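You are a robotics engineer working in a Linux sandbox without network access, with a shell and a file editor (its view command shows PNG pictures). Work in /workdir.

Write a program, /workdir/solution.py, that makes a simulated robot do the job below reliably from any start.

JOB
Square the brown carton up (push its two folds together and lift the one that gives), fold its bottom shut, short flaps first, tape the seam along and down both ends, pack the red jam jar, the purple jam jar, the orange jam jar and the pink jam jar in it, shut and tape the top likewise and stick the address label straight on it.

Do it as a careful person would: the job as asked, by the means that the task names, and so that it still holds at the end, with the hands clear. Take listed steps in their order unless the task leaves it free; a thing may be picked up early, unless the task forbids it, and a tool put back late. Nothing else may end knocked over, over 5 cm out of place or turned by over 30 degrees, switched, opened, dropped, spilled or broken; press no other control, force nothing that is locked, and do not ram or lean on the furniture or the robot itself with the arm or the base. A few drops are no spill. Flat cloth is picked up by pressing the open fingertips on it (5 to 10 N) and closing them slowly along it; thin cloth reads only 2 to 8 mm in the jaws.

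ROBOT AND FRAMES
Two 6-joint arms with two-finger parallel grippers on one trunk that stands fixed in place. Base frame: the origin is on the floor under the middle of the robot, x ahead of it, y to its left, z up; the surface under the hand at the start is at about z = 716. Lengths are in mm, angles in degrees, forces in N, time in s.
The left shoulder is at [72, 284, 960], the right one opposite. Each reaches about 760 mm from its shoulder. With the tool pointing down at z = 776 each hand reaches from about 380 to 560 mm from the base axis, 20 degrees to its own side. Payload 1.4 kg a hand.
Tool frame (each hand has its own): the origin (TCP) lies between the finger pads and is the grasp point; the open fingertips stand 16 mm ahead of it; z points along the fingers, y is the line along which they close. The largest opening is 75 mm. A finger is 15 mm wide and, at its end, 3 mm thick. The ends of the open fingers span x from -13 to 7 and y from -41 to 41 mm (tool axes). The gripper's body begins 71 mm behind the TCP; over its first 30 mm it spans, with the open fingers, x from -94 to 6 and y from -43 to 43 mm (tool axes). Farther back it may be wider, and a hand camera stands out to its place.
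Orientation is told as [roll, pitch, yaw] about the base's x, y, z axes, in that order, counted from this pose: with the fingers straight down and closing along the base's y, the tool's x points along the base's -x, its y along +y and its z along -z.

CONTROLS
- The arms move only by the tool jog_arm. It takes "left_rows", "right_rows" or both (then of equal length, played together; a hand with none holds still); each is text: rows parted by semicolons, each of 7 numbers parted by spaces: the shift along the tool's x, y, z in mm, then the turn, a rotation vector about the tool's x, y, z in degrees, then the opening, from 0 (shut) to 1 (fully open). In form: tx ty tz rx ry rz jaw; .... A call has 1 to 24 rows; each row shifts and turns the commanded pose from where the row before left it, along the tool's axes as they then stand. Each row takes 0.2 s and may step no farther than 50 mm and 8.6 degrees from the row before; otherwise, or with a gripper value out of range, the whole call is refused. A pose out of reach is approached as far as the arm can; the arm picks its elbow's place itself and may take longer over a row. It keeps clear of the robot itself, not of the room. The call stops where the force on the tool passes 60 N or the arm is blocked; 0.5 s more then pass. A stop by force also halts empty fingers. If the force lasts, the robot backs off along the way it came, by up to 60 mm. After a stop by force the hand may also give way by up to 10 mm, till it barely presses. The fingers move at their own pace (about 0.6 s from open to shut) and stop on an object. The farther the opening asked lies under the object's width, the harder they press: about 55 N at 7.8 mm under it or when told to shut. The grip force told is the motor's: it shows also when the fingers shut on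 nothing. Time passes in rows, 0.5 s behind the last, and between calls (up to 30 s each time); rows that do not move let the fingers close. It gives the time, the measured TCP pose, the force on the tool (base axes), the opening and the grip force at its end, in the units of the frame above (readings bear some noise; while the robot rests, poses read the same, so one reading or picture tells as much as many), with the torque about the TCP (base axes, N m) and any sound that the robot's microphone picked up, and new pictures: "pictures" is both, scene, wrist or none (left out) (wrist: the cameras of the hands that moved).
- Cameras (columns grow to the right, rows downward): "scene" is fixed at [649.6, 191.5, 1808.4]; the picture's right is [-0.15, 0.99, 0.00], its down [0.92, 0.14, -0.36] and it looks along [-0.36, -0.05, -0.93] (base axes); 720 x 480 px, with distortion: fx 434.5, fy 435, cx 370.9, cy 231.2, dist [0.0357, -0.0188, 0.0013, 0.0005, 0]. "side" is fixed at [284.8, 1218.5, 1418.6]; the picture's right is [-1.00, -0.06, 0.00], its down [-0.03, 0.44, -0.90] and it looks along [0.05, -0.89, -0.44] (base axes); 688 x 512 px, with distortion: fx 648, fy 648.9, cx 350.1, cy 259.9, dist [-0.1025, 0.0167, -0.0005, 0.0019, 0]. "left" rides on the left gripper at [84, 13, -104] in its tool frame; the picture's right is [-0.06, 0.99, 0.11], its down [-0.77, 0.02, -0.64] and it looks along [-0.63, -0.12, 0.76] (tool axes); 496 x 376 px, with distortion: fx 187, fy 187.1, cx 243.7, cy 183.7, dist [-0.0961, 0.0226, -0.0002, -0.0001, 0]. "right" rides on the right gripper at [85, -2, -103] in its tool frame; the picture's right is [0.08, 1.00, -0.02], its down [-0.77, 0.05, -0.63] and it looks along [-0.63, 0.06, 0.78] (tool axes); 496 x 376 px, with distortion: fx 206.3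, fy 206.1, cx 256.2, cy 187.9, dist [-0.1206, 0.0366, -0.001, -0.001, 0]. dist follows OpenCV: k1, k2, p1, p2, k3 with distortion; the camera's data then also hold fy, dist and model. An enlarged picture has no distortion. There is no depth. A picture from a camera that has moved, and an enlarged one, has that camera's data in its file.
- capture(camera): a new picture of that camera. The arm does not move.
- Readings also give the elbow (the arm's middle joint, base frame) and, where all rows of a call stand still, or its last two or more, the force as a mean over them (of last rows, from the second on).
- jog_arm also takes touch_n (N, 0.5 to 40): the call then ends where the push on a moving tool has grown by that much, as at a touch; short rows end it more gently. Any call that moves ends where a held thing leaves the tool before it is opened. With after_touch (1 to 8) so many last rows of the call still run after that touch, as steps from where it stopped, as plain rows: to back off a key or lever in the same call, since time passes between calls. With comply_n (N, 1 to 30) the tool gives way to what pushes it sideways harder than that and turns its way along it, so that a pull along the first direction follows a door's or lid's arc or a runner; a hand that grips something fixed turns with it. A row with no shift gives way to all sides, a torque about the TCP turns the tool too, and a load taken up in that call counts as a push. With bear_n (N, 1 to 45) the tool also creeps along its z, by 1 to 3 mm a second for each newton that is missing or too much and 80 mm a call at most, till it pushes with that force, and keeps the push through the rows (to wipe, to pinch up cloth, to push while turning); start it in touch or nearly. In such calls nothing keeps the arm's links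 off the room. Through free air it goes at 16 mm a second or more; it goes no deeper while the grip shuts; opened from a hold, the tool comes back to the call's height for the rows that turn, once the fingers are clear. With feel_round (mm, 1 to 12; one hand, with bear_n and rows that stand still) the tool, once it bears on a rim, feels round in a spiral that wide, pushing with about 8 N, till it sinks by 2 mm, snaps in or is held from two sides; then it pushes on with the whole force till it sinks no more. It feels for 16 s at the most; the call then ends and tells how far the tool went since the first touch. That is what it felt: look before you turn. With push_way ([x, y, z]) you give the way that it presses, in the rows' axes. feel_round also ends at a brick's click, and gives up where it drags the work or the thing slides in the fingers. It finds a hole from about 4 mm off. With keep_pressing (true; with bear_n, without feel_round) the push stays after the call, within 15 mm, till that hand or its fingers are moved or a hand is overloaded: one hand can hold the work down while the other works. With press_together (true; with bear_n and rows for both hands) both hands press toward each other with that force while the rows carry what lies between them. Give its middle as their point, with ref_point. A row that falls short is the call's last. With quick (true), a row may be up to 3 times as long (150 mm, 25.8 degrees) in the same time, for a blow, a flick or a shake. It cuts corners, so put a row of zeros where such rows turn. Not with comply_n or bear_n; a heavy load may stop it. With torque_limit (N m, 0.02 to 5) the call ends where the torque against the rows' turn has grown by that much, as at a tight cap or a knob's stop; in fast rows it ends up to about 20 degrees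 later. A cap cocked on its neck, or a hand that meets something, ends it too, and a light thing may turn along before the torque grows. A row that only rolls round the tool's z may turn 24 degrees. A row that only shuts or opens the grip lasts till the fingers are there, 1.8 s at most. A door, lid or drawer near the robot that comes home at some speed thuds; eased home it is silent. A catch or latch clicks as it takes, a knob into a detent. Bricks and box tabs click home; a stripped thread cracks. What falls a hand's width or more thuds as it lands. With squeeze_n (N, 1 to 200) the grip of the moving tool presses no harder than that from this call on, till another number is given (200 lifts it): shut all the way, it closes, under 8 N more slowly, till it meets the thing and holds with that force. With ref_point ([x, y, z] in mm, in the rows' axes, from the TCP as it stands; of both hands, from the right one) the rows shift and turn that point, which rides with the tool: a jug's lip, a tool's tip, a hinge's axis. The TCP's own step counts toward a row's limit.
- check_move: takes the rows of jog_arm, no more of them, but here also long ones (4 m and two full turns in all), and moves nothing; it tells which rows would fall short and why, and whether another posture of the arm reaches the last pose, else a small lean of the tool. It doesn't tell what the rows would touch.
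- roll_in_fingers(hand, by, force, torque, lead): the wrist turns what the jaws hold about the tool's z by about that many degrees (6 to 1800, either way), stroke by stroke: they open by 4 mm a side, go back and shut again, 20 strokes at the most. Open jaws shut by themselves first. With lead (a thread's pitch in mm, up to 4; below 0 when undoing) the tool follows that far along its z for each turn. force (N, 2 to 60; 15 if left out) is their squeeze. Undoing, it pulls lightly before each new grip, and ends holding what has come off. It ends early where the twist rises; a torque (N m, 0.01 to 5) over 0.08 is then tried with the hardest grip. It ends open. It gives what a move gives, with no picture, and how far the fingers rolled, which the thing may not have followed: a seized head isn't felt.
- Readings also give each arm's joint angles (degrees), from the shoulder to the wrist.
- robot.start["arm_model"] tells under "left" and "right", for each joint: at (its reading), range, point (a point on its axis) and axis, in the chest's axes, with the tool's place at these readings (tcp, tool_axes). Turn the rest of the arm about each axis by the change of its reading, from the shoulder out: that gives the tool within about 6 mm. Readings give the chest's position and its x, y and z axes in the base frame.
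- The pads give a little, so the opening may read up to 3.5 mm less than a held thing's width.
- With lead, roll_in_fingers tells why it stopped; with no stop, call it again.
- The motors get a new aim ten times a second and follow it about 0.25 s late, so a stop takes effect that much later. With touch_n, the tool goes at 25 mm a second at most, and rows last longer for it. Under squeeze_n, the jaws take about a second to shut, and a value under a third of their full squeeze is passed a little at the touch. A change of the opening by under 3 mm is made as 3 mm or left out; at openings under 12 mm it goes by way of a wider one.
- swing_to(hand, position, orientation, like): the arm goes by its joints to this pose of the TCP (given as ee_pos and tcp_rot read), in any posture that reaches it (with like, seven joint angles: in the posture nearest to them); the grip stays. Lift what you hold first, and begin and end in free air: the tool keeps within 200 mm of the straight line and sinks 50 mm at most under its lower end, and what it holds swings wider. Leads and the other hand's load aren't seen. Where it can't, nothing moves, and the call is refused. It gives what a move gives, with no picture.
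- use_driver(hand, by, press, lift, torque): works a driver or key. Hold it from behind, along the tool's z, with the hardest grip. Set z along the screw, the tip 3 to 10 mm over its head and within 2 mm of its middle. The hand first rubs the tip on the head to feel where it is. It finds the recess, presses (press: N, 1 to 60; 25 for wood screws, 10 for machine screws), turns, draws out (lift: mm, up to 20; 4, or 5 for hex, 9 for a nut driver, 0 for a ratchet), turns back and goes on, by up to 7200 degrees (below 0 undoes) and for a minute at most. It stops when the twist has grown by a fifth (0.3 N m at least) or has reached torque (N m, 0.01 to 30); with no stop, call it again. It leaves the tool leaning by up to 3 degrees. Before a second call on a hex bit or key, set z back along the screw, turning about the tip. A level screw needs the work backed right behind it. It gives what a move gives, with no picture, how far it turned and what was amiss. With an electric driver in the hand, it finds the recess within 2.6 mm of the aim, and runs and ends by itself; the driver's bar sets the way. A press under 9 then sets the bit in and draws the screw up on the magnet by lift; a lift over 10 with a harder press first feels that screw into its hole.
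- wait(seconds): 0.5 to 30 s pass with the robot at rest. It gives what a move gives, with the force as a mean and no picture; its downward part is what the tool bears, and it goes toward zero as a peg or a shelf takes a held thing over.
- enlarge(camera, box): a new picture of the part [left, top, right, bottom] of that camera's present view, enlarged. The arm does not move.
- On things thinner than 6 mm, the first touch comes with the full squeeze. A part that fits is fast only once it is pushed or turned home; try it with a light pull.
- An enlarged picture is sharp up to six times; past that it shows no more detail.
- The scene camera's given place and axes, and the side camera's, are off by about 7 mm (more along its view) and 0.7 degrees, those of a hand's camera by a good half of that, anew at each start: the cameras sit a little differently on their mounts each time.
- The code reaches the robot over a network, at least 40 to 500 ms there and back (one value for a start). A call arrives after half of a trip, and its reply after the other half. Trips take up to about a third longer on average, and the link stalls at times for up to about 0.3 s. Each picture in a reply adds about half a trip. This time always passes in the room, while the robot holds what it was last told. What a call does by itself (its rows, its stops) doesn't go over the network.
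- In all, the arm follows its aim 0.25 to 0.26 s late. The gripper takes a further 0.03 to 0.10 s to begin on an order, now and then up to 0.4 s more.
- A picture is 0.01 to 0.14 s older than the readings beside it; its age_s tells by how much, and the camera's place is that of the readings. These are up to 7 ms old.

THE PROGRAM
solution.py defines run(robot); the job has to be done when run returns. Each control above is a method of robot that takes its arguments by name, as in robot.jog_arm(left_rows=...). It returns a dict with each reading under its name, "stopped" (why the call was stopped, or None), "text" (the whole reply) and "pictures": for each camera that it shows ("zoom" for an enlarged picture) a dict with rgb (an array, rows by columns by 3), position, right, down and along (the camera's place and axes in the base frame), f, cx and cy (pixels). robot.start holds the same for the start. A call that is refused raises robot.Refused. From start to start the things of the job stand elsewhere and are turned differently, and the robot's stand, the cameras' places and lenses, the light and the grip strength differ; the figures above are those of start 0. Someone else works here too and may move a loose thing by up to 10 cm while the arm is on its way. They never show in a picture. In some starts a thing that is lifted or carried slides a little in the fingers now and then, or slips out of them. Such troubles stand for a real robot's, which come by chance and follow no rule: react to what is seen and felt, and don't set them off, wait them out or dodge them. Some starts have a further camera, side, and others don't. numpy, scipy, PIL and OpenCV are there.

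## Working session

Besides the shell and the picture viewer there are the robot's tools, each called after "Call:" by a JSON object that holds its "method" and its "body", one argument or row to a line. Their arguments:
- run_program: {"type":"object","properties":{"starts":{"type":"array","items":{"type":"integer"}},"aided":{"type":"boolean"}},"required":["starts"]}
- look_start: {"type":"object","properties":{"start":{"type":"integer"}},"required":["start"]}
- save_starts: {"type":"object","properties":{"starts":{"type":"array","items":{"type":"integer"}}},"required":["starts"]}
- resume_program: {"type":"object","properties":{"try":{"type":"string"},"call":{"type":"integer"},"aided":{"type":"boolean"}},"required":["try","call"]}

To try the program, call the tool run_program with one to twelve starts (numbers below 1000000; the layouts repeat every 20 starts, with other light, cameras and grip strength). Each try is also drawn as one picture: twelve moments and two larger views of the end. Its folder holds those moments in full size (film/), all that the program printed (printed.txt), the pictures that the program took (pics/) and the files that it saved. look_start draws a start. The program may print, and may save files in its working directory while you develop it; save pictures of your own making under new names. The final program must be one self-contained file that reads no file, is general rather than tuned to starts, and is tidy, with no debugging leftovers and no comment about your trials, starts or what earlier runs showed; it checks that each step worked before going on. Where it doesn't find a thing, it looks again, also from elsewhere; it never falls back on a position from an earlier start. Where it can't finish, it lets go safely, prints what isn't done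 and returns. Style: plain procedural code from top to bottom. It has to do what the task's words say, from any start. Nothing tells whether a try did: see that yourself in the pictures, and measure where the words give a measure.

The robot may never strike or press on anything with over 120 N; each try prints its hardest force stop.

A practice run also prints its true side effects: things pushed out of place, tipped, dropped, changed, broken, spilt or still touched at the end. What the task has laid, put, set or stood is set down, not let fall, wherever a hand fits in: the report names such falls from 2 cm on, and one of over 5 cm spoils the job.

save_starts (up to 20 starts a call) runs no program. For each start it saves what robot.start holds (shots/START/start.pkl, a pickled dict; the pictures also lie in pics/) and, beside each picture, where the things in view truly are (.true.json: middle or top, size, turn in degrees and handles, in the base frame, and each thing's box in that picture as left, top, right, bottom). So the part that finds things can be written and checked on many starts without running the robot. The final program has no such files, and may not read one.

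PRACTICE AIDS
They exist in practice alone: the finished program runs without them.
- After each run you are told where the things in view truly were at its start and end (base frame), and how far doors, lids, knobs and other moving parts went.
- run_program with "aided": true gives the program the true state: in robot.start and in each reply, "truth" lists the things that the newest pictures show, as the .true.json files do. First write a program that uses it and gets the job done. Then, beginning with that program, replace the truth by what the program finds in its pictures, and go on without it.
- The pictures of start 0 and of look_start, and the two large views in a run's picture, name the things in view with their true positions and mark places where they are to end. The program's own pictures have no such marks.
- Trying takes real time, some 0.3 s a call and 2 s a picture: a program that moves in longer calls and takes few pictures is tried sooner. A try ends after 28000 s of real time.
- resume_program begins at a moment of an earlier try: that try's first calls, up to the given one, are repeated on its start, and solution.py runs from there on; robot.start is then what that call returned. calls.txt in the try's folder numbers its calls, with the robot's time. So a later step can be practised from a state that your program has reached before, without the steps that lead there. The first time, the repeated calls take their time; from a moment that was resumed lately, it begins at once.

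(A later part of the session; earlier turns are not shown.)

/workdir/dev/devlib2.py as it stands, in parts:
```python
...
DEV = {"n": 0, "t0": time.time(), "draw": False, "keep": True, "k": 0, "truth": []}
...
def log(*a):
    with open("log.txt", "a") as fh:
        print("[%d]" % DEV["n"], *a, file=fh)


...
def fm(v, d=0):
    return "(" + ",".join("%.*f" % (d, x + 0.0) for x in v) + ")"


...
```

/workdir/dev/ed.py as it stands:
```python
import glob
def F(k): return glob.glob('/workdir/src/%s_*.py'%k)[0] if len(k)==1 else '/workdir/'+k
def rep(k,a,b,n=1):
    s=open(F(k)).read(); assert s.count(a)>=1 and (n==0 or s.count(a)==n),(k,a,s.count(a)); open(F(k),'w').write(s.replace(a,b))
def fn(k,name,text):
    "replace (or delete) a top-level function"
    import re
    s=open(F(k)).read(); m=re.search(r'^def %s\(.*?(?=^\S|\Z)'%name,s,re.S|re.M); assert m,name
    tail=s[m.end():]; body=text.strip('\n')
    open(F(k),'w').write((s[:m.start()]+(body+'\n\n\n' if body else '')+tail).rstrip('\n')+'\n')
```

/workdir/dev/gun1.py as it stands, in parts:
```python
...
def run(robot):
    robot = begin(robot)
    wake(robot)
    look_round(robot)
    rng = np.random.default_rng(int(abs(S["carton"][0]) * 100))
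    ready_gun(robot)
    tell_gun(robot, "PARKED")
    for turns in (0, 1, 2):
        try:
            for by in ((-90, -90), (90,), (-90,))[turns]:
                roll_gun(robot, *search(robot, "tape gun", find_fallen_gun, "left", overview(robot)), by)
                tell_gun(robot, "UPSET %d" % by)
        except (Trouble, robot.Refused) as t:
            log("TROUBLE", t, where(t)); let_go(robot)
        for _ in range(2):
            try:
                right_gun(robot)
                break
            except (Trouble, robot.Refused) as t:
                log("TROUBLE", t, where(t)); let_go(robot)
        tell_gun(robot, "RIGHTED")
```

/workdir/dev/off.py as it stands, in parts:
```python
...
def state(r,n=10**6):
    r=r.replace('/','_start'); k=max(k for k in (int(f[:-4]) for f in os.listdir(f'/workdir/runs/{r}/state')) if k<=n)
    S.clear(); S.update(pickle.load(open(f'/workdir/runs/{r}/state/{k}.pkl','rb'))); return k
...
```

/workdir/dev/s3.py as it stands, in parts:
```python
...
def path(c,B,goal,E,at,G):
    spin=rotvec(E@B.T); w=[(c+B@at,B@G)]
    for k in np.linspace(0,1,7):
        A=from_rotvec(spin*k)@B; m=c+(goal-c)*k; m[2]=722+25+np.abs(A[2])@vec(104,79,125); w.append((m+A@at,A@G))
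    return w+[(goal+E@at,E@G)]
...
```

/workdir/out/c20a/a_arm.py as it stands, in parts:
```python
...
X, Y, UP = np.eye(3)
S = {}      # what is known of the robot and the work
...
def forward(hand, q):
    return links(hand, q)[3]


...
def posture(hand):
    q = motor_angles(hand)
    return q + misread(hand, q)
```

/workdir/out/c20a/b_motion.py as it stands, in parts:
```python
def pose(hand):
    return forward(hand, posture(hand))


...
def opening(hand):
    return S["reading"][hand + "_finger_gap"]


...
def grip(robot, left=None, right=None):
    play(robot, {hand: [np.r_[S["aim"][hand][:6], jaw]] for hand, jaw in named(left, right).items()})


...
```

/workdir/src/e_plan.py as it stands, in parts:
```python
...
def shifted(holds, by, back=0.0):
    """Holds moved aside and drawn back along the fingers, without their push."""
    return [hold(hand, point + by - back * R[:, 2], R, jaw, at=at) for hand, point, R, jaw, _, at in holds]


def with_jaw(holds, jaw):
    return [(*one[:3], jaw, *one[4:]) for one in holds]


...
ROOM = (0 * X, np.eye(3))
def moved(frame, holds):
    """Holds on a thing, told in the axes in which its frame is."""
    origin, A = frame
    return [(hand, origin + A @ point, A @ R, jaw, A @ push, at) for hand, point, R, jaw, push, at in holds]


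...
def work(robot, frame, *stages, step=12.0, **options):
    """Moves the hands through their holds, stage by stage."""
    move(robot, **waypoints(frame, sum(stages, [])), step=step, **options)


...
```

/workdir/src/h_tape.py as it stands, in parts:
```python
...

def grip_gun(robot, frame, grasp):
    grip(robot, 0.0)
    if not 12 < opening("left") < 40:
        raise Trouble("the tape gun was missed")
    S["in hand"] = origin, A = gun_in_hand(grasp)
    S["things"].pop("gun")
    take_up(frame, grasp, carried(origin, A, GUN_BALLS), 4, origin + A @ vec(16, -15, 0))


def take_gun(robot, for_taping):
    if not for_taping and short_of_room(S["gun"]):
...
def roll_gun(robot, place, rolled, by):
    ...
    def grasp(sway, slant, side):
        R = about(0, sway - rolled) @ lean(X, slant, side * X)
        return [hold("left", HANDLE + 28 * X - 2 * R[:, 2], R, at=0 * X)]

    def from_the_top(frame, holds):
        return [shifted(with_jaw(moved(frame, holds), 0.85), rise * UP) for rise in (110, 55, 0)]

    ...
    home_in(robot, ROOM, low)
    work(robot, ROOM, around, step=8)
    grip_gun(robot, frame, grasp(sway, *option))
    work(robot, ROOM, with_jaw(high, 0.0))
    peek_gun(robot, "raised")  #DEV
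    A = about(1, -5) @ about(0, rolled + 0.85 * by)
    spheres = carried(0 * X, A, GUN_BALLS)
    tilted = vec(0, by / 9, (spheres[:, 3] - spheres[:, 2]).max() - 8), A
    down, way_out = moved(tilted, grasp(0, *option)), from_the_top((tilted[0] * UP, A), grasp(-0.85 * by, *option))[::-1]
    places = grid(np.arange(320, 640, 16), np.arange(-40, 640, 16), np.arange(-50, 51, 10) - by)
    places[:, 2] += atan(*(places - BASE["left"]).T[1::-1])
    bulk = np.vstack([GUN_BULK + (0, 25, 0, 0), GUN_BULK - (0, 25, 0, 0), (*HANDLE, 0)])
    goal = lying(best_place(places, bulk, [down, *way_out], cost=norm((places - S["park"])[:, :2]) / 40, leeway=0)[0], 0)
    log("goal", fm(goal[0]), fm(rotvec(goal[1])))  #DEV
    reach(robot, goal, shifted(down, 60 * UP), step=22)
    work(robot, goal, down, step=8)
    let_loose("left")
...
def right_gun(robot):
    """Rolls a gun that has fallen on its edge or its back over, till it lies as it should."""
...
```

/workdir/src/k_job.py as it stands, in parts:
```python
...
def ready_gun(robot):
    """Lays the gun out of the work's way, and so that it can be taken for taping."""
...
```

Call:
{"method": "resume_program", "body": {
  "try": "110_start125",
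  "call": 244,
  "aided": true
}}

```text
start 125: the program ran to its end; ended at 781 s after 98 calls; force stops 0; side effects: none; picture: runs/113_start125/film.png
truly, at the start (base frame, mm): jam jar middle [581.0, -218.0, 764.0], turned -60.0 degrees; brown carton inside top [417.0, 180.0, 802.0], turned -98.0 degrees; jam jar middle [536.0, -168.0, 764.0], turned -53.0 degrees; jam jar middle [513.0, -286.0, 764.0], turned 50.0 degrees; jam jar middle [462.0, -207.0, 764.0], turned 3.0 degrees; address label middle [463.0, 517.0, 799.0], turned -89.0 degrees; hand towel middle [322.0, -706.0, 884.0], its own corners [[182.0, -941.0, 885.0], [480.0, -922.0, 885.0], [456.0, -480.0, 885.0], [158.0, -499.0, 885.0]], 100% lying open; soap bar drawer middle [349.0, -641.0, 779.0], slid to 0.0 (shut 0.0, open 270.0); label feeder middle [489.0, 517.0, 761.0], turned -89.0 degrees; red tape gun middle [461.0, 365.0, 753.0], turned 1.0 degrees; brown carton left bottom flap middle [381.0, 211.0, 732.0], turned to 0.0 degrees (shut 90.0, open 0.0); brown carton front bottom flap middle [373.0, 186.0, 725.0], turned to 0.0 degrees (shut 90.0, open 0.0); brown carton left wall middle [462.0, 199.0, 732.0], turned to 2.0 degrees (shut 90.0, open 0.0); jar tray middle [529.0, -214.0, 730.0], turned 117.0 degrees
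truly, at the end (base frame, mm): brown carton middle [359.0, 57.0, 774.0], turned 36.0 degrees; jam jar middle [581.0, -218.0, 764.0], turned -60.0 degrees; brown carton inside top [405.0, -5.0, 731.0], turned 36.0 degrees; jam jar middle [536.0, -168.0, 764.0], turned -53.0 degrees; jam jar middle [513.0, -286.0, 764.0], turned 50.0 degrees; jam jar middle [462.0, -207.0, 764.0], turned 3.0 degrees; address label middle [463.0, 517.0, 799.0], turned -89.0 degrees; brown carton left top flap middle [324.0, -65.0, 856.0], turned to 0.8 degrees (shut 90.0, open 0.0); brown carton back top flap middle [450.0, -66.0, 860.0], turned to 1.5 degrees (shut 90.0, open 0.0); brown carton front top flap middle [360.0, 56.0, 860.0], turned to 1.5 degrees (shut 90.0, open 0.0); brown carton right top flap middle [487.0, 56.0, 856.0], turned to -0.0 degrees (shut 90.0, open 0.0); brown carton left wall middle [323.0, -65.0, 774.0], turned to 89.8 degrees (shut 90.0, open 0.0); brown carton back wall middle [451.0, -66.0, 774.0], turned to 90.2 degrees (shut 90.0, open 0.0); brown carton left bottom flap middle [354.0, -42.0, 729.0], turned to 89.9 degrees (shut 90.0, open 0.0); brown carton right wall middle [487.0, 56.0, 774.0], turned to 89.8 degrees (shut 90.0, open 0.0); brown carton back bottom flap middle [428.0, -36.0, 726.0], turned to 90.2 degrees (shut 90.0, open 0.0)
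truly, parts that move: soap bar drawer slides from 0 (shut) to 270 (open) mm: 0 at the start, 0 to 0 on the way, 0 at the end; brown carton left bottom flap turns from 90 (shut) to 0 (open) degrees: 0 at the start, -0.5 to 98.6 on the way, 89.9 at the end; brown carton front bottom flap turns from 90 (shut) to 0 (open) degrees: 0 at the start, -0.1 to 90.3 on the way, 90.2 at the end; brown carton left wall turns from 90 (shut) to 0 (open) degrees: 2 at the start, 2 to 135 on the way, 89.8 at the end; moth block drawer slides from 0 (shut) to 270 (open) mm: 0 at the start, 0 to 0 on the way, 0 at the end; brown carton left top flap turns from 90 (shut) to 0 (open) degrees: 0 at the start, 0 to 0.8 on the way, 0.8 at the end; brown carton front top flap turns from 90 (shut) to 0 (open) degrees: 0 at the start, -6.2 to 7 on the way, 1.5 at the end; brown carton back bottom flap turns from 90 (shut) to 0 (open) degrees: 0 at the start, -76.9 to 90.3 on the way, 90.2 at the end
Could not shut and tape the bottom: resumed.
calls 342 real 1268
```

Call:
{"method": "resume_program", "body": {
  "try": "091_start60",
  "call": 338,
  "aided": true
}}

```text
start 60: the program ran to its end; ended at 1133 s after 229 calls; force stops 0; side effects: none; picture: runs/114_start60/film.png
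truly, at the start (base frame, mm): brown carton middle [369.0, 43.0, 718.0], turned -121.0 degrees; jam jar middle [200.0, -473.0, 756.0], turned 165.0 degrees; brown carton inside top [333.0, 65.0, 794.0], turned -121.0 degrees; jam jar middle [276.0, -470.0, 756.0], turned 31.0 degrees; jam jar middle [204.0, -359.0, 756.0], turned -46.0 degrees; jam jar middle [298.0, -369.0, 756.0], turned 140.0 degrees; address label middle [305.0, 418.0, 791.0], turned -88.0 degrees; brown carton back bottom flap middle [218.0, -41.0, 727.0], turned to 0.0 degrees (shut 90.0, open 0.0); brown carton back wall middle [292.0, -85.0, 727.0], turned to 178.0 degrees (shut 90.0, open 0.0); jar tray middle [259.0, -417.0, 721.0], turned 173.0 degrees; brown carton right bottom flap middle [208.0, -64.0, 720.0], turned to -0.0 degrees (shut 90.0, open 0.0); brown carton right wall middle [279.0, -107.0, 720.0], turned to 2.0 degrees (shut 90.0, open 0.0); brown carton front bottom flap middle [295.0, 88.0, 718.0], turned to 0.0 degrees (shut 90.0, open 0.0); brown carton left bottom flap middle [311.0, 107.0, 724.0], turned to 0.0 degrees (shut 90.0, open 0.0); brown carton left wall middle [382.0, 65.0, 724.0], turned to 2.0 degrees (shut 90.0, open 0.0); brown carton back top flap middle [366.0, -129.0, 727.0], turned to 0.0 degrees (shut 90.0, open 0.0)
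truly, at the end (base frame, mm): brown carton middle [461.0, -51.0, 840.0], turned 38.0 degrees; jam jar middle [200.0, -473.0, 756.0], turned 165.0 degrees; brown carton inside top [414.0, 10.0, 882.0], turned 38.0 degrees; jam jar middle [276.0, -470.0, 756.0], turned 31.0 degrees; jam jar middle [204.0, -359.0, 756.0], turned -46.0 degrees; jam jar middle [298.0, -369.0, 756.0], turned 140.0 degrees; address label middle [305.0, 418.0, 791.0], turned -88.0 degrees; red tape gun middle [540.0, 380.0, 745.0], turned 117.0 degrees; carton leaflet middle [742.0, 180.0, 848.0], turned -99.0 degrees; label feeder middle [331.0, 419.0, 753.0], turned -88.0 degrees; brown carton right top flap middle [494.0, 72.0, 757.0], turned to 0.1 degrees (shut 90.0, open 0.0); brown carton right bottom flap middle [464.0, 49.0, 886.0], turned to 87.1 degrees (shut 90.0, open 0.0); brown carton back wall middle [367.0, 70.0, 840.0], turned to 90.1 degrees (shut 90.0, open 0.0); brown carton back bottom flap middle [385.0, 47.0, 911.0], turned to 51.9 degrees (shut 90.0, open 0.0); brown carton back top flap middle [367.0, 70.0, 753.0], turned to -0.0 degrees (shut 90.0, open 0.0); hand towel middle [186.0, -833.0, 877.0], its own corners [[44.0, -1067.0, 877.0], [343.0, -1050.0, 877.0], [322.0, -608.0, 877.0], [24.0, -625.0, 877.0]], 100% lying open
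truly, parts that move: brown carton back bottom flap turns from 90 (shut) to 0 (open) degrees: 0 at the start, -67.7 to 90.3 on the way, 51.9 at the end; brown carton back wall turns from 90 (shut) to 0 (open) degrees: 178 at the start, 45 to 178 on the way, 90.1 at the end; brown carton right bottom flap turns from 90 (shut) to 0 (open) degrees: -0 at the start, -0.2 to 100.6 on the way, 87.1 at the end; brown carton right wall turns from 90 (shut) to 0 (open) degrees: 2 at the start, 2 to 135 on the way, 89.9 at the end; brown carton front bottom flap turns from 90 (shut) to 0 (open) degrees: 0 at the start, -0.1 to 90.3 on the way, 51.9 at the end; brown carton left bottom flap turns from 90 (shut) to 0 (open) degrees: 0 at the start, -3.4 to 101.1 on the way, 87.1 at the end; brown carton left wall turns from 90 (shut) to 0 (open) degrees: 2 at the start, 2 to 106.9 on the way, 89.9 at the end; brown carton back top flap turns from 90 (shut) to 0 (open) degrees: 0 at the start, -1.9 to 1.7 on the way, -0 at the end
Could not shut and tape the bottom: resumed.
Could not shut and tape the bottom: the tape gun was missed.
Could not shut and tape the bottom: the tape gun was missed.
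Could not shut and tape the bottom: the tape gun was missed.
Could not shut and tape the bottom: the tape gun was missed.
calls 567 real 1852
```

```bash
cd /workdir; for r in 113_start125 114_start60; do echo == $r; grep -v -E "renew|lag|\] see |~lean" runs/$r/log.txt | sed 's/-0\([,) ]\)/0\1/g; s/ \[.*\]$//' | cut -c1-150 | head -48; done
```

```text
== 113_start125
[244] ===== shut and tape the bottom
[244] TROUBLE resumed first:2899
[265] handle (296,76,45) 0.69
[279] fallen gun (204,-90,352,148,52) (179,90,353,151,54)
[279] roll -24.0 (-15,1) 8
[287] @ raised gun (357,135,847) y42 t110 in hand (-18,27,-18) g33.8
[287] goal (432,264,725) (0,0,-136)
[294] @ down gun (470,246,760) y-111 t12 g33.8
[297] @ rolled gun (467,248,753) y-114 t0 g63.4
[300] gun (466.1,251.4,-113.8) 0.82 0.96 0.15
[302] gun (466.1,251.4,-113.8) 0.83 0.96 0.15
[302] gun off (186,-201,-202)
[307] gun (466.1,251.4,-113.8) 0.83 0.96 0.15
[312] @ taken gun (462,247,786) y-113 t1 in hand (3,-1,0) g21.8
[319] @ laid gun (285,454,753) y88 t0 g59.8
[324] ===== turn the carton over
[341] feeler (0,-2,-4)
[342] ALL DONE
== 114_start60
[338] ===== shut and tape the bottom
[338] TROUBLE resumed first:2899
[359] handle (284,136,55) 0.74
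[374] fallen gun (221,180,353,206,54) (66,0,325,228,56)
[374] roll 0.0 (0,1) 15
[380] @ raised gun (351,206,848) y54 t177 in hand (-2,1,3) g21.8
[380] goal (528,328,717) (0,0,103)
[385] @ down gun (533,331,766) y108 t105 g21.8
[388] @ rolled gun (574,348,743) y98 t176 g63.8
[391] handle (564,244,100) 0.80
[406] fallen gun (251,180,560,341,98) (53,90,565,342,91)
[406] roll 0.0 (0,1) 25
[410] TROUBLE the tape gun was missed first:2900 shut_and_tape:2508 ready_gun:2494 right_gun:2041 roll_gun:2011 grip_gun:1944
[430] handle (552,232,105) 0.79
[444] fallen gun (274,180,545,337,106) (82,90,559,334,96)
[444] roll 0.0 (0,1) 25
[450] @ raised gun (542,335,840) y107 t178 in hand (-3,-3,8) g21.8
[450] goal (528,328,717) (0,0,103)
[454] @ down gun (536,329,767) y106 t105 g21.8
[457] @ rolled gun (514,323,762) y114 t90 g63.7
[460] handle (544,244,110) 0.76
[474] fallen gun (238,90,517,323,113) (166,-90,517,326,112)
[474] roll 0.0 (0,1) 18
[480] @ raised gun (510,323,864) y113 t90 in hand (1,-8,-5) g33.8
[480] goal (528,376,717) (0,0,109)
[484] @ down gun (537,377,752) y110 t10 g33.8
[487] @ rolled gun (535,375,745) y111 t0 g63.4
[491] gun (536.9,374.9,110.5) 0.83 0.91 0.13
[493] gun (536.9,375.0,110.5) 0.83 0.91 0.13
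[493] gun off (49,19,38)
[498] gun (536.9,375.0,110.5) 0.83 0.91 0.13
[501] TROUBLE the tape gun was missed first:2900 shut_and_tape:2508 ready_gun:2499 take_gun:1956 grip_gun:1944
[521] gun (540.5,377.4,112.7) 0.86 0.93 0.13
[523] gun (540.5,377.4,112.7) 0.86 0.93 0.13
[523] gun off (53,21,41)
[528] gun (540.5,377.4,112.7) 0.86 0.93 0.13
[531] TROUBLE the tape gun was missed first:2900 shut_and_tape:2508 ready_gun:2499 take_gun:1956 grip_gun:1944
[553] gun (542.2,378.3,114.0) 0.84 0.93 0.13
[555] gun (542.2,378.3,114.0) 0.84 0.93 0.13
[555] gun off (54,22,42)
[560] gun (542.2,378.3,114.0) 0.84 0.93 0.13
[563] TROUBLE the tape gun was missed first:2900 shut_and_tape:2508 ready_gun:2499 take_gun:1956 grip_gun:1944
[567] NOT DONE
```

```bash
cd /workdir && sed -n '/^\[40[6-9]\]/,/^\[411\]/p' runs/114_start60/log.txt | cut -c1-140 | head -12; sed -n '/^\[493\]/,/^\[50[2-6]\]/p' runs/114_start60/log.txt | cut -c1-140; cat > /tmp/t7.py <<'E'
exec(open('/workdir/dev/off.py').read())
for n in (408,409,410,499,500,501,530,531):
    k=state('114/60',n); q=posture('left'); p,R=pose('left'); a,B=forward('left',S['aim']['left'][:6])
    print(k,fm(q),fm(p-UP*S['table']),fm(R[:,2],2),fm(R[:,0],2),'aim',fm(a-UP*S['table']),S['aim']['left'][6].round(2),opening('left'),S['reading']['left_finger_force'],S['reading']['left_ft_force'])
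E
python3 /tmp/t7.py; ls runs/114_start60 runs/114_start60/film
```

```text
[406] fallen gun (251,180,560,341,98) (53,90,565,342,91)
[406] roll 0.0 (0,1) 25
[408]    lag (1,-2,-4)
[410] TROUBLE the tape gun was missed first:2900 shut_and_tape:2508 ready_gun:2494 right_gun:2041 roll_gun:2011 grip_gun:1944
[413]    ~lean r 11
[418] see 3 (367,71,841) y38 t90 r0 sk90 (0,0,0,0)(53,90,90,90) (0.92,0.82) sd0.6 ERR (0,0,1) y-0 t0 r0 sk-0 (0,nan,nan,0)(1,3,38,3)
[421] see 3 (367,71,841) y38 t90 r0 sk90 (0,0,0,0)(53,90,90,90) (0.92,0.74,0.84,0.90,0.93,0.80,0.65,0.75,0.80,0.80,0.83,0.68,0.78,0.86,0.83,
[424] see 3 (367,71,841) y38 t90 r0 sk90 (0,0,0,0)(53,90,90,90) (0.92,0.81,0.89,0.90,0.92,0.74,0.68,0.74,0.73,0.74,0.87,0.79,0.87,0.86,0.87,
[427] see 3 (367,71,841) y38 t90 r0 sk90 (0,0,0,0)(53,90,90,90) (0.92,0.76,0.85,0.89,0.92,0.78,0.66,0.76,0.80,0.78,0.83,0.69,0.79,0.86,0.82,
[429]    renew l 16 (-0.3,0.3,-0.8) (-0.0,-0.0,0.0)
[430] handle (552,232,105) 0.79
[444] fallen gun (274,180,545,337,106) (82,90,559,334,96)
[493] gun (536.9,375.0,110.5) 0.83 0.91 0.13
[493] gun off (49,19,38)
[498] gun (536.9,375.0,110.5) 0.83 0.91 0.13
[501] TROUBLE the tape gun was missed first:2900 shut_and_tape:2508 ready_gun:2499 take_gun:1956 grip_gun:1944
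[504]    ~lean r 11
408 (-8,58,61,62,90,74) (551,279,88) (0.00,-0.00,-1.00) (-0.14,0.99,-0.00) aim (551,277,84) 0.85 64.0 0.0 [-3.9, 0.4, 1.9]
409 (-8,60,63,58,90,74) (551,278,57) (-0.00,0.01,-1.00) (-0.14,0.99,0.01) aim (551,277,29) 0.85 64.2 0.7 [-3.6, -0.9, 9.4]
410 (-8,61,62,57,89,73) (558,279,59) (0.03,0.02,-1.00) (-0.14,0.99,0.02) aim (551,277,29) 0.0 0.0 39.4 [-1.0, -0.8, 8.1]
499 (-3,71,35,78,83,66) (568,338,97) (-0.05,0.13,-0.99) (-0.35,0.93,0.14) aim (568,340,97) 1.0 75.0 0.0 [5.6, -0.4, -0.4]
500 (-3,76,42,67,83,66) (569,338,25) (-0.05,0.13,-0.99) (-0.35,0.93,0.14) aim (568,340,22) 1.0 75.0 0.1 [-0.5, 0.5, 0.6]
501 (-3,75,43,65,83,67) (569,339,24) (-0.04,0.13,-0.99) (-0.34,0.93,0.14) aim (568,340,22) 0.0 55.7 54.5 [0.6, 0.2, 0.9]
530 (-3,79,35,70,83,65) (572,341,26) (-0.05,0.13,-0.99) (-0.38,0.91,0.14) aim (573,343,22) 1.0 74.7 0.1 [-5.8, 0.5, 0.9]
531 (-2,79,35,70,83,65) (574,343,26) (-0.05,0.13,-0.99) (-0.38,0.91,0.14) aim (573,343,22) 0.0 56.3 54.8 [-0.6, 0.4, 0.3]
runs/114_start60:
calls.txt
film
film.png
fits.pkl
log.txt
moves.pkl
pics
printed.txt
solution.py
state
views

runs/114_start60/film:
00_0s.png
01_47s.png
02_113s.png
03_186s.png
04_316s.png
05_493s.png
06_684s.png
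07_858s.png
08_988s.png
09_1044s.png
10_1101s.png
11_1133s.png
```

```bash
cd /workdir && python3 - <<'E'
import sys; sys.path.insert(0,'dev')
from ed import *
rep('h','''def grip_gun(robot, frame, grasp):
    grip(robot, 0.0)
''','''def grip_gun(robot, frame, grasp):
    """Shuts the fingers on the handle; a little higher up, if they catch the wide plate under it."""
    grip(robot, 0.0)
    for rise in (5, 10):
        if opening("left") > 45:
            log("plate", opening("left"))  #DEV
            grip(robot, 1.0)
            work(robot, ROOM, shifted(with_jaw(moved(frame, grasp), 1.0), rise * UP))
            grip(robot, 0.0)
''')
rep('h','HANDLE + 28 * X - 2 * R[:, 2]','HANDLE + 21 * X - 2 * R[:, 2]')
rep('h','from_the_top((tilted[0] * UP, A), ','from_the_top((tilted[0] * UP - 20 * X, A), ')
E
dev/rs "114/60@498" 'S["taped"] = False
after_failure(robot, 4, 4)'; head -3 runs/114_start60/calls.txt; tail -1 runs/114_start60/calls.txt;  dev/rs "091/60@338" 'S["taped"] = False
after_failure(robot, 4, 4)'
```

```text
[(1003.5, '114_start60', 498)]
1 1.4 s jog_arm
2 6.4 s jog_arm
3 6.6 s capture
567 1133.3 s jog_arm
[(667.0, '091_start60', 338)]
```

Call:
{"method": "resume_program", "body": {
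  "try": "091_start60",
  "call": 338,
  "aided": true
}}

```text
start 60: the program ran to its end; ended at 892 s after 114 calls; force stops 0; side effects: none; picture: runs/115_start60/film.png
truly, at the start (base frame, mm): brown carton middle [369.0, 43.0, 718.0], turned -121.0 degrees; jam jar middle [200.0, -473.0, 756.0], turned 165.0 degrees; brown carton inside top [333.0, 65.0, 794.0], turned -121.0 degrees; jam jar middle [276.0, -470.0, 756.0], turned 31.0 degrees; jam jar middle [204.0, -359.0, 756.0], turned -46.0 degrees; jam jar middle [298.0, -369.0, 756.0], turned 140.0 degrees; address label middle [305.0, 418.0, 791.0], turned -88.0 degrees; brown carton back bottom flap middle [218.0, -41.0, 727.0], turned to 0.0 degrees (shut 90.0, open 0.0); brown carton back wall middle [292.0, -85.0, 727.0], turned to 178.0 degrees (shut 90.0, open 0.0); jar tray middle [259.0, -417.0, 721.0], turned 173.0 degrees; brown carton right bottom flap middle [208.0, -64.0, 720.0], turned to -0.0 degrees (shut 90.0, open 0.0); brown carton right wall middle [279.0, -107.0, 720.0], turned to 2.0 degrees (shut 90.0, open 0.0); brown carton front bottom flap middle [295.0, 88.0, 718.0], turned to 0.0 degrees (shut 90.0, open 0.0); brown carton left bottom flap middle [311.0, 107.0, 724.0], turned to 0.0 degrees (shut 90.0, open 0.0); brown carton left wall middle [382.0, 65.0, 724.0], turned to 2.0 degrees (shut 90.0, open 0.0); brown carton back top flap middle [366.0, -129.0, 727.0], turned to 0.0 degrees (shut 90.0, open 0.0)
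truly, at the end (base frame, mm): brown carton middle [472.0, -51.0, 840.0], turned 42.0 degrees; jam jar middle [200.0, -473.0, 756.0], turned 165.0 degrees; brown carton inside top [420.0, 6.0, 882.0], turned 42.0 degrees; jam jar middle [276.0, -470.0, 756.0], turned 31.0 degrees; jam jar middle [204.0, -359.0, 756.0], turned -46.0 degrees; jam jar middle [298.0, -369.0, 756.0], turned 140.0 degrees; address label middle [305.0, 418.0, 791.0], turned -88.0 degrees; brown carton left bottom flap middle [373.0, -37.0, 884.0], turned to 89.9 degrees (shut 90.0, open 0.0); brown carton back bottom flap middle [394.0, 35.0, 888.0], turned to 90.2 degrees (shut 90.0, open 0.0); brown carton left wall middle [345.0, -62.0, 840.0], turned to 90.0 degrees (shut 90.0, open 0.0); brown carton back wall middle [368.0, 63.0, 840.0], turned to 90.0 degrees (shut 90.0, open 0.0); brown carton front bottom flap middle [446.0, -22.0, 888.0], turned to 90.3 degrees (shut 90.0, open 0.0); brown carton right bottom flap middle [467.0, 49.0, 884.0], turned to 89.9 degrees (shut 90.0, open 0.0); brown carton left top flap middle [345.0, -62.0, 757.0], turned to 0.0 degrees (shut 90.0, open 0.0); brown carton back top flap middle [368.0, 63.0, 753.0], turned to 0.1 degrees (shut 90.0, open 0.0); brown carton right wall middle [495.0, 75.0, 840.0], turned to 90.0 degrees (shut 90.0, open 0.0)
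truly, parts that move: brown carton back bottom flap turns from 90 (shut) to 0 (open) degrees: 0 at the start, 0 to 90.3 on the way, 90.2 at the end; brown carton back wall turns from 90 (shut) to 0 (open) degrees: 178 at the start, 90 to 178 on the way, 90 at the end; brown carton right bottom flap turns from 90 (shut) to 0 (open) degrees: -0 at the start, -0 to 90 on the way, 89.9 at the end; brown carton right wall turns from 90 (shut) to 0 (open) degrees: 2 at the start, 2 to 90 on the way, 90 at the end; brown carton front bottom flap turns from 90 (shut) to 0 (open) degrees: 0 at the start, 0 to 90.3 on the way, 90.3 at the end; brown carton left bottom flap turns from 90 (shut) to 0 (open) degrees: 0 at the start, 0 to 90 on the way, 89.9 at the end; brown carton left wall turns from 90 (shut) to 0 (open) degrees: 2 at the start, 2 to 90 on the way, 90 at the end; brown carton back top flap turns from 90 (shut) to 0 (open) degrees: 0 at the start, 0 to 1.5 on the way, 0.1 at the end
Could not shut and tape the bottom: resumed.
calls 452 real 468
```

```bash
cd /workdir; for r in 115_start60; do echo == $r; grep -v -E "renew|lag|\] see |~lean|handle|\] gun \(" runs/$r/log.txt | sed 's/-0\([,) ]\)/0\1/g; s/ \[.*\]$//' | cut -c1-150 | head -48; done
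```

```text
== 115_start60
[338] ===== shut and tape the bottom
[338] TROUBLE resumed first:2906
[342]    >> left hand out of reach, approached as far as the arm can: row 1 (row 1: the arm can't take that pose from this posture; short by 8.0 mm an
[343]    >> left hand out of reach, approached as far as the arm can: row 1 (row 1: joint 6 at its end (1 is at the shoulder); short by 17.0 mm and 3.
[344]    >> left hand out of reach, approached as far as the arm can: row 1 (row 1: joint 6 at its end (1 is at the shoulder); short by 28.0 mm and 5.
[345]    >> left hand out of reach, approached as far as the arm can: row 1 (row 1: the arm can't take that pose from this posture; short by 21.0 mm a
[368] gun off (15,6,-1)
[385] flat (6,0,1)
[396] seam -1 3
[399] @ held (365,66,840) y38 t90 r0 sk90 (1,0,nan,nan)(90,90,88,90) L(361,70,245) F(-1,1,2) g0 R(426,30,174) F(0,0,-15) g0
[414] @ taken gun (500,363,779) y71 t0 in hand (0,4,-1) g21.8
[420] @ press gun (-149,5,144) y-6 t89 carton (-9,-3,-1) y0 in hand (9,7,4) roller (-116,4,5) F (4,0,0) R (17,8,50) g21.8
[421]    >> heard: rip, rip
[422]    >> heard: rip
[423] @ half gun (-63,3,211) y1 t90 carton (-3,-4,-5) y0 in hand (7,3,4) roller (-48,-1,62) F (1,-1,-7) R (22,7,46) g21.8
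[426]    >> heard: rip, rip, rip, rip
[427]    >> heard: rip
[428]    >> heard: rip
[430] @ wall gun (215,-9,151) y-4 t89 carton (-2,-2,-4) y3 in hand (4,-6,7) roller (116,2,40) F (-4,-1,0) R (-6,-47,48) g21.8
[431]    >> heard: rip
[432]    >> heard: rip
[436]    >> heard: snap
[437] @ cut gun (175,-8,141) y-5 t89 carton (-8,-1,-4) y4 in hand (6,-5,6) roller (109,7,6) F (-4,0,-1) R (-10,-46,48) g21.8
[446] @ laid gun (488,358,745) y72 t0 g59.8
[452] ALL DONE
```

```bash
cd /workdir && python3 - <<'E'
s=open('dev/gun1.py').read()
s=s.replace('for turns in (0, 1, 2)','for turns in (0, 0)').replace('''                right_gun(robot)
''','''                S["failures"] = 1; ready_gun(robot)
''')
open('dev/gun1.py','w').write(s)
E
./mk dev/gun1.py
```

```text
(no output)
```

Call:
{"method": "run_program", "body": {
  "starts": [60,10,13],
  "aided": true
}}

```text
start 60: the program ran to its end; ended at 1126 s after 575 calls; force stops 0; side effects: none; picture: runs/116_start60/film.png
truly, at the start (base frame, mm): brown carton middle [369.0, 43.0, 718.0], turned -121.0 degrees; jam jar middle [200.0, -473.0, 756.0], turned 165.0 degrees; brown carton inside top [333.0, 65.0, 794.0], turned -121.0 degrees; jam jar middle [276.0, -470.0, 756.0], turned 31.0 degrees; jam jar middle [204.0, -359.0, 756.0], turned -46.0 degrees; jam jar middle [298.0, -369.0, 756.0], turned 140.0 degrees; address label middle [305.0, 418.0, 791.0], turned -88.0 degrees; brown carton back bottom flap middle [218.0, -41.0, 727.0], turned to 0.0 degrees (shut 90.0, open 0.0); brown carton back wall middle [292.0, -85.0, 727.0], turned to 178.0 degrees (shut 90.0, open 0.0); jar tray middle [259.0, -417.0, 721.0], turned 173.0 degrees; brown carton right bottom flap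 middle [208.0, -64.0, 720.0], turned to -0.0 degrees (shut 90.0, open 0.0); brown carton right wall middle [279.0, -107.0, 720.0], turned to 2.0 degrees (shut 90.0, open 0.0); brown carton front bottom flap middle [295.0, 88.0, 718.0], turned to 0.0 degrees (shut 90.0, open 0.0); brown carton left bottom flap middle [311.0, 107.0, 724.0], turned to 0.0 degrees (shut 90.0, open 0.0); brown carton left wall middle [382.0, 65.0, 724.0], turned to 2.0 degrees (shut 90.0, open 0.0); brown carton back top flap middle [366.0, -129.0, 727.0], turned to 0.0 degrees (shut 90.0, open 0.0)
truly, at the end (base frame, mm): brown carton middle [369.0, 43.0, 718.0], turned -121.0 degrees; jam jar middle [200.0, -473.0, 756.0], turned 165.0 degrees; brown carton inside top [333.0, 65.0, 794.0], turned -121.0 degrees; jam jar middle [276.0, -470.0, 756.0], turned 31.0 degrees; jam jar middle [204.0, -359.0, 756.0], turned -46.0 degrees; jam jar middle [298.0, -369.0, 756.0], turned 140.0 degrees; address label middle [305.0, 418.0, 791.0], turned -88.0 degrees; hand towel middle [186.0, -833.0, 877.0], its own corners [[44.0, -1067.0, 877.0], [343.0, -1050.0, 877.0], [322.0, -608.0, 877.0], [24.0, -625.0, 877.0]], 100% lying open; soap bar drawer middle [213.0, -768.0, 771.0], slid to 0.0 (shut 0.0, open 270.0); label feeder middle [331.0, 419.0, 753.0], turned -88.0 degrees; jar tray middle [259.0, -417.0, 721.0], turned 173.0 degrees
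truly, parts that move: brown carton back bottom flap turns from 90 (shut) to 0 (open) degrees: 0 at the start, 0 to 0 on the way, 0 at the end; brown carton back wall turns from 90 (shut) to 0 (open) degrees: 178 at the start, 178 to 178 on the way, 178 at the end; brown carton right bottom flap turns from 90 (shut) to 0 (open) degrees: -0 at the start, -0 to -0 on the way, -0 at the end; brown carton right wall turns from 90 (shut) to 0 (open) degrees: 2 at the start, 2 to 2 on the way, 2 at the end; brown carton front bottom flap turns from 90 (shut) to 0 (open) degrees: 0 at the start, 0 to 0 on the way, 0 at the end; brown carton left bottom flap turns from 90 (shut) to 0 (open) degrees: 0 at the start, 0 to 0 on the way, 0 at the end; brown carton left wall turns from 90 (shut) to 0 (open) degrees: 2 at the start, 2 to 2 on the way, 2 at the end; brown carton back top flap turns from 90 (shut) to 0 (open) degrees: 0 at the start, 0 to 0 on the way, 0 at the end

start 10: the program ran to its end; ended at 722 s after 400 calls; force stops 0; side effects: none; picture: runs/116_start10/film.png
truly, at the start (base frame, mm): brown carton middle [360.0, 188.0, 722.0], turned -88.0 degrees; jam jar middle [407.0, -265.0, 759.0], turned -36.0 degrees; brown carton inside top [318.0, 187.0, 799.0], turned -88.0 degrees; jam jar middle [459.0, -202.0, 759.0], turned -87.0 degrees; jam jar middle [336.0, -184.0, 759.0], turned -140.0 degrees; jam jar middle [422.0, -131.0, 759.0], turned 127.0 degrees; address label middle [370.0, 560.0, 796.0], turned -51.0 degrees; jar tray middle [410.0, -191.0, 726.0], turned 132.0 degrees; brown carton right bottom flap middle [285.0, 10.0, 725.0], turned to -0.0 degrees (shut 90.0, open 0.0); brown carton back bottom flap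 middle [280.0, 35.0, 731.0], turned to 0.0 degrees (shut 90.0, open 0.0); brown carton left bottom flap middle [277.0, 210.0, 729.0], turned to 0.0 degrees (shut 90.0, open 0.0); brown carton back wall middle [366.0, 39.0, 731.0], turned to 178.0 degrees (shut 90.0, open 0.0); brown carton front bottom flap middle [274.0, 185.0, 722.0], turned to 0.0 degrees (shut 90.0, open 0.0); brown carton left wall middle [359.0, 214.0, 729.0], turned to 2.0 degrees (shut 90.0, open 0.0); brown carton back top flap middle [452.0, 42.0, 731.0], turned to 0.0 degrees (shut 90.0, open 0.0); brown carton left top flap middle [442.0, 217.0, 729.0], turned to 0.0 degrees (shut 90.0, open 0.0)
truly, at the end (base frame, mm): brown carton middle [360.0, 188.0, 722.0], turned -88.0 degrees; jam jar middle [407.0, -265.0, 759.0], turned -36.0 degrees; brown carton inside top [318.0, 187.0, 799.0], turned -88.0 degrees; jam jar middle [459.0, -202.0, 759.0], turned -87.0 degrees; jam jar middle [336.0, -184.0, 759.0], turned -140.0 degrees; jam jar middle [422.0, -131.0, 759.0], turned 127.0 degrees; address label middle [370.0, 560.0, 796.0], turned -51.0 degrees; hand towel middle [337.0, -679.0, 881.0], its own corners [[210.0, -920.0, 881.0], [507.0, -886.0, 881.0], [460.0, -446.0, 881.0], [163.0, -480.0, 881.0]], 100% lying open; red tape gun middle [242.0, 541.0, 750.0], turned -56.0 degrees; soap bar drawer middle [361.0, -612.0, 776.0], slid to 0.0 (shut 0.0, open 270.0); label feeder middle [390.0, 577.0, 758.0], turned -51.0 degrees
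truly, parts that move: brown carton right bottom flap turns from 90 (shut) to 0 (open) degrees: -0 at the start, -0 to -0 on the way, -0 at the end; brown carton back bottom flap turns from 90 (shut) to 0 (open) degrees: 0 at the start, 0 to 0 on the way, 0 at the end; brown carton left bottom flap turns from 90 (shut) to 0 (open) degrees: 0 at the start, 0 to 0 on the way, 0 at the end; brown carton back wall turns from 90 (shut) to 0 (open) degrees: 178 at the start, 178 to 178 on the way, 178 at the end; brown carton front bottom flap turns from 90 (shut) to 0 (open) degrees: 0 at the start, 0 to 0 on the way, 0 at the end; brown carton left wall turns from 90 (shut) to 0 (open) degrees: 2 at the start, 2 to 2 on the way, 2 at the end; brown carton back top flap turns from 90 (shut) to 0 (open) degrees: 0 at the start, 0 to 0 on the way, 0 at the end; brown carton left top flap turns from 90 (shut) to 0 (open) degrees: 0 at the start, 0 to 0 on the way, 0 at the end

start 13: the program ran to its end; ended at 745 s after 362 calls; force stops 0; side effects: none; picture: runs/116_start13/film.png
truly, at the start (base frame, mm): brown carton middle [337.0, 91.0, 714.0], turned -99.0 degrees; jam jar middle [455.0, -335.0, 751.0], turned 73.0 degrees; brown carton inside top [295.0, 97.0, 790.0], turned -99.0 degrees; jam jar middle [413.0, -236.0, 751.0], turned 63.0 degrees; jam jar middle [391.0, -371.0, 751.0], turned 72.0 degrees; jam jar middle [347.0, -274.0, 751.0], turned -46.0 degrees; address label middle [362.0, 433.0, 787.0], turned -83.0 degrees; brown carton left wall middle [341.0, 115.0, 720.0], turned to 2.0 degrees (shut 90.0, open 0.0); brown carton left bottom flap middle [259.0, 129.0, 720.0], turned to 0.0 degrees (shut 90.0, open 0.0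); jar tray middle [402.0, -309.0, 718.0], turned 113.0 degrees; brown carton front bottom flap middle [252.0, 104.0, 714.0], turned to 0.0 degrees (shut 90.0, open 0.0); brown carton left top flap middle [422.0, 102.0, 720.0], turned to 0.0 degrees (shut 90.0, open 0.0); brown carton front top flap middle [422.0, 77.0, 714.0], turned to 0.0 degrees (shut 90.0, open 0.0); brown carton back wall middle [313.0, -57.0, 723.0], turned to 178.0 degrees (shut 90.0, open 0.0); brown carton back bottom flap middle [228.0, -44.0, 723.0], turned to 0.0 degrees (shut 90.0, open 0.0); brown carton right wall middle [309.0, -82.0, 716.0], turned to 2.0 degrees (shut 90.0, open 0.0)
truly, at the end (base frame, mm): brown carton middle [337.0, 91.0, 714.0], turned -99.0 degrees; jam jar middle [455.0, -335.0, 751.0], turned 73.0 degrees; brown carton inside top [295.0, 97.0, 790.0], turned -99.0 degrees; jam jar middle [413.0, -236.0, 751.0], turned 63.0 degrees; jam jar middle [391.0, -371.0, 751.0], turned 72.0 degrees; jam jar middle [347.0, -274.0, 751.0], turned -46.0 degrees; address label middle [364.0, 433.0, 787.0], turned -83.0 degrees; hand towel middle [179.0, -790.0, 873.0], its own corners [[31.0, -1019.0, 873.0], [330.0, -1011.0, 873.0], [322.0, -569.0, 873.0], [23.0, -577.0, 873.0]], 100% lying open; soap bar drawer middle [209.0, -726.0, 767.0], slid to 0.0 (shut 0.0, open 270.0)
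truly, parts that move: brown carton left wall turns from 90 (shut) to 0 (open) degrees: 2 at the start, 2 to 2 on the way, 2 at the end; brown carton left bottom flap turns from 90 (shut) to 0 (open) degrees: 0 at the start, 0 to 0 on the way, 0 at the end; brown carton front bottom flap turns from 90 (shut) to 0 (open) degrees: 0 at the start, 0 to 0 on the way, 0 at the end; brown carton left top flap turns from 90 (shut) to 0 (open) degrees: 0 at the start, 0 to 0 on the way, 0 at the end; brown carton front top flap turns from 90 (shut) to 0 (open) degrees: 0 at the start, 0 to 0 on the way, 0 at the end; brown carton back wall turns from 90 (shut) to 0 (open) degrees: 178 at the start, 178 to 178 on the way, 178 at the end; brown carton back bottom flap turns from 90 (shut) to 0 (open) degrees: 0 at the start, 0 to 0 on the way, 0 at the end; brown carton right wall turns from 90 (shut) to 0 (open) degrees: 2 at the start, 2 to 2 on the way, 2 at the end
```

```bash
cd /workdir; dev/gl 116 60 10 13 | grep -v "goal\|PARK\|raised\|roll \|down\|UPSET\|RIGHTED" | cut -c1-90
```

```text
== 60
[113] F (257,0,496,366,71) (121,-90,506,361,75)
[126] rolled (478,234,765) y113 t90 g63.8
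[146] F (235,-90,482,234,112) (177,90,478,235,114)
[159] rolled (526,326,743) y119 t176 g63.8
[179] F (317,180,529,329,118) (59,180,596,142,302)
[192] rolled (585,339,743) y96 t176 g63.8
[209] F (279,180,586,341,95) (80,90,591,337,88)
[222] rolled (550,338,745) y101 t180 g63.6
[239] F (303,180,553,340,100) (71,90,569,338,91)
[252] rolled (581,330,743) y101 t176 g63.6
[270] F (224,180,582,329,100) (57,90,586,334,92)
[283] rolled (582,333,743) y116 t176 g63.5
[296] TROUBLE the tape was not found ready_gun:2502 gun_lies_at:1915 see_gun:1909 search:1
[317] F (253,180,585,332,114) (102,180,636,145,296)
[332] rolled (516,287,762) y118 t90 g63.8
[349] F (174,90,522,287,118) (129,-90,516,289,117)
[361]    >> left hand out of reach, approached as far as the arm can: row 1 (row 1: joint 
[363] rolled (516,325,745) y108 t0 g63.7
[379] taken (513,327,776) y108 t0 in hand (3,4,-1) g21.8
[385] laid (488,355,745) y72 t0 g59.8
[407] F (241,0,494,358,71) (114,-90,502,353,75)
[420] rolled (477,232,765) y113 t90 g63.8
[441] F (200,-90,480,234,112) (154,90,474,235,114)
[454] rolled (524,325,743) y121 t176 g63.6
[474] F (296,180,528,328,119) (72,180,600,142,302)
[487] rolled (564,337,743) y111 t176 g63.6
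[505] F (290,180,566,338,109) (79,180,603,142,292)
[519] rolled (508,384,762) y124 t90 g63.8
[536] F (236,90,514,386,123) (159,-90,510,389,122)
[547]    >> left hand out of reach, approached as far as the arm can: row 1 (row 1: joint 
[549] rolled (517,322,745) y108 t0 g63.7
[565] taken (516,322,777) y107 t0 in hand (0,4,-1) g21.9
[571] laid (488,354,745) y72 t0 g60.0
== 10
[99] F (182,0,234,544,304) (107,180,193,519,297)
[114] rolled (334,406,770) y152 t90 g63.7
[134] F (140,-90,333,407,152) (92,90,333,404,155)
[148] rolled (614,470,748) y76 t176 g64.2
[169] F (223,180,612,470,76) (53,90,611,469,70)
[182] rolled (602,472,766) y84 t90 g63.5
[200] F (165,90,604,475,84) (119,-90,607,480,80)
[213] rolled (622,483,750) y76 t0 g63.9
[230] taken (621,482,772) y76 t12 in hand (3,3,-10) g21.9
[237] laid (240,542,750) y-57 t0 g59.8
[257] F (173,0,238,541,304) (93,180,196,515,297)
[272] rolled (337,406,770) y152 t90 g63.7
[292] F (141,-90,338,407,151) (94,90,336,403,155)
[306] rolled (619,469,748) y74 t176 g64.2
[328] F (176,180,618,470,74) (72,0,596,483,69)
[341] rolled (603,470,766) y86 t90 g63.5
[360] F (142,90,606,474,85) (106,-90,606,479,84)
[373] rolled (620,484,750) y77 t0 g64.2
[390] taken (619,485,774) y77 t12 in hand (4,3,-8) g21.9
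[397] laid (242,541,750) y-56 t0 g59.8
== 13
[100] F (151,0,511,577,321) (131,180,359,697,142)
[116] rolled (502,255,761) y95 t90 g63.7
[136] F (174,-90,508,257,92) (109,0,511,263,82)
[141] TROUBLE the tape was missed roll_gun:2018 grip_gun:1951
[163] F (145,-90,505,256,92) (94,0,508,262,80)
[168] plate 45.1
[171] plate 45.8
[174] TROUBLE the tape was missed ready_gun:2501 right_gun:2048 roll_gun:2018 grip_gun:195
[195] F (123,-90,507,257,84) (70,90,530,257,78)
[205]    >> the left forearm leant on something, up to 16 N
[206]    >> the left forearm leant on something, up to 11 N
[208]    >> the left forearm leant on something, up to 13 N
[209]    >> the left forearm leant on something, up to 7 N
[210] rolled (562,535,741) y-67 t0 g64.0
[226] taken (563,535,773) y-65 t4 in hand (1,-1,-4) g22.4
[232] laid (497,581,741) y-37 t0 g60.2
[252] F (186,0,503,581,322) (127,180,356,696,142)
[268] rolled (503,255,761) y95 t90 g64.0
[290] F (173,-90,509,256,93) (89,0,508,259,85)
[295] TROUBLE the tape was missed roll_gun:2018 grip_gun:1951
[317] F (162,-90,506,258,93) (91,90,532,260,81)
[322] TROUBLE the tape was missed ready_gun:2501 right_gun:2048 roll_gun:2018 grip_gun:195
[343] F (170,-90,504,258,92) (107,0,508,262,80)
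[348] plate 45.1
[351] plate 45.1
[354] TROUBLE the tape was missed ready_gun:2501 right_gun:2048 roll_gun:2018 grip_gun:195
```

```bash
cd /workdir && grep -E "roll |raised|lag" runs/116_start13/log.txt | sed -n 4,14p | tr '\n' ' '; echo; grep -E "down" runs/116_start60/log.txt | cut -c12-50 | tr '\n' ' '; echo; sed -i "s#114/60#116/13#; s/for n in (.*):/for n in (140,141,167,168,294,295):/" /tmp/t7.py; python3 /tmp/t7.py; grep -n "HAND_BALLS =" -A4 src/a_arm.py
```

```text
[136] roll 0.0 (0,-1) 11 [139]    lag (-0,1,-3) [163] roll 0.0 (0,-1) 11 [166]    lag (0,0,-3) [195] roll 0.0 (0,1) 22 [197]    lag (-1,1,-3) [201] @ raised gun (504,254,859) y84 t87 in hand (-6,7,1) g33.9 [] [252] roll 0.0 (0,1) 31 [255]    lag (-1,-2,-4) [259] @ raised gun (494,579,841) y-37 t1 in hand (-6,-5,-3) g21.7 [] [290] roll 0.0 (0,-1) 11 
n gun (486,263,779) y106 t78 g21.8 [] n gun (532,331,754) y117 t165 g33.8 [] n gun (516,310,769) y115 t102 g21.8 [] n gun (515,311,769) y116 t103 g21.8 [] n gun (523,313,771) y105 t104 g21.8 [] n gun (520,315,770) y111 t103 g21.8 [] n gun (530,295,764) y114 t106 g21.8 [] n gun (523,330,760) y106 t24 g36.9 [] n gun (485,262,779) y106 t78 g21.8 [] n gun (535,329,753) y116 t164 g33.8 [] n gun (518,312,769) y115 t102 g21.8 [] n gun (529,395,764) y117 t107 g21.8 [] n gun (517,325,754) y106 t12 g33.8 [] 
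140 (-16,63,61,63,72,-110) (511,183,44) (-0.01,0.34,-0.94) (0.04,-0.94,-0.34) aim (511,184,42) 0.85 64.8 0.1 [0.2, -0.5, 0.3]
141 (-16,63,61,63,71,-110) (511,183,44) (-0.01,0.34,-0.94) (0.04,-0.94,-0.34) aim (511,184,42) 0.0 44.8 49.8 [-1.9, 0.6, 0.2]
167 (-16,61,63,62,72,-110) (506,184,45) (-0.01,0.34,-0.94) (0.04,-0.94,-0.34) aim (508,184,42) 0.85 63.3 0.1 [4.8, -1.4, -1.0]
168 (-16,62,63,62,72,-110) (508,184,44) (-0.01,0.34,-0.94) (0.04,-0.94,-0.34) aim (508,184,42) 0.0 45.1 49.8 [-1.2, 0.9, -0.1]
294 (-16,63,59,64,72,-110) (512,184,45) (-0.01,0.34,-0.94) (0.05,-0.94,-0.34) aim (513,184,42) 0.85 61.9 0.0 [1.7, -0.9, 1.6]
295 (-16,63,60,64,72,-110) (514,185,43) (-0.01,0.34,-0.94) (0.05,-0.94,-0.34) aim (513,184,42) 0.0 44.4 50.4 [0.5, 0.0, 0.0]
102:HAND_BALLS = np.array([(0, 0, 4, 10), (-10, 0, -20, 18), (-16, 0, -46, 23), (-48, 0, -44, 22), (-78, 0, -56, 22),
103-                       (-12, 26, -75, 19), (-12, -26, -75, 19), (-76, 26, -75, 19), (-76, -26, -75, 19),
104-                       (-44, 0, -105, 32), (-44, 0, -140, 31), (-44, 0, -172, 31),
105-                       (25, 0, -118, 10), (55, 0, -118, 10), (91, 0, -116, 22)], float)
106-WRIST_BALLS = np.array([(68, 0, -4, 32), (67, 0, 20, 32), (27, 0, 60, 32), (0, 0, 74, 46)], float)
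```

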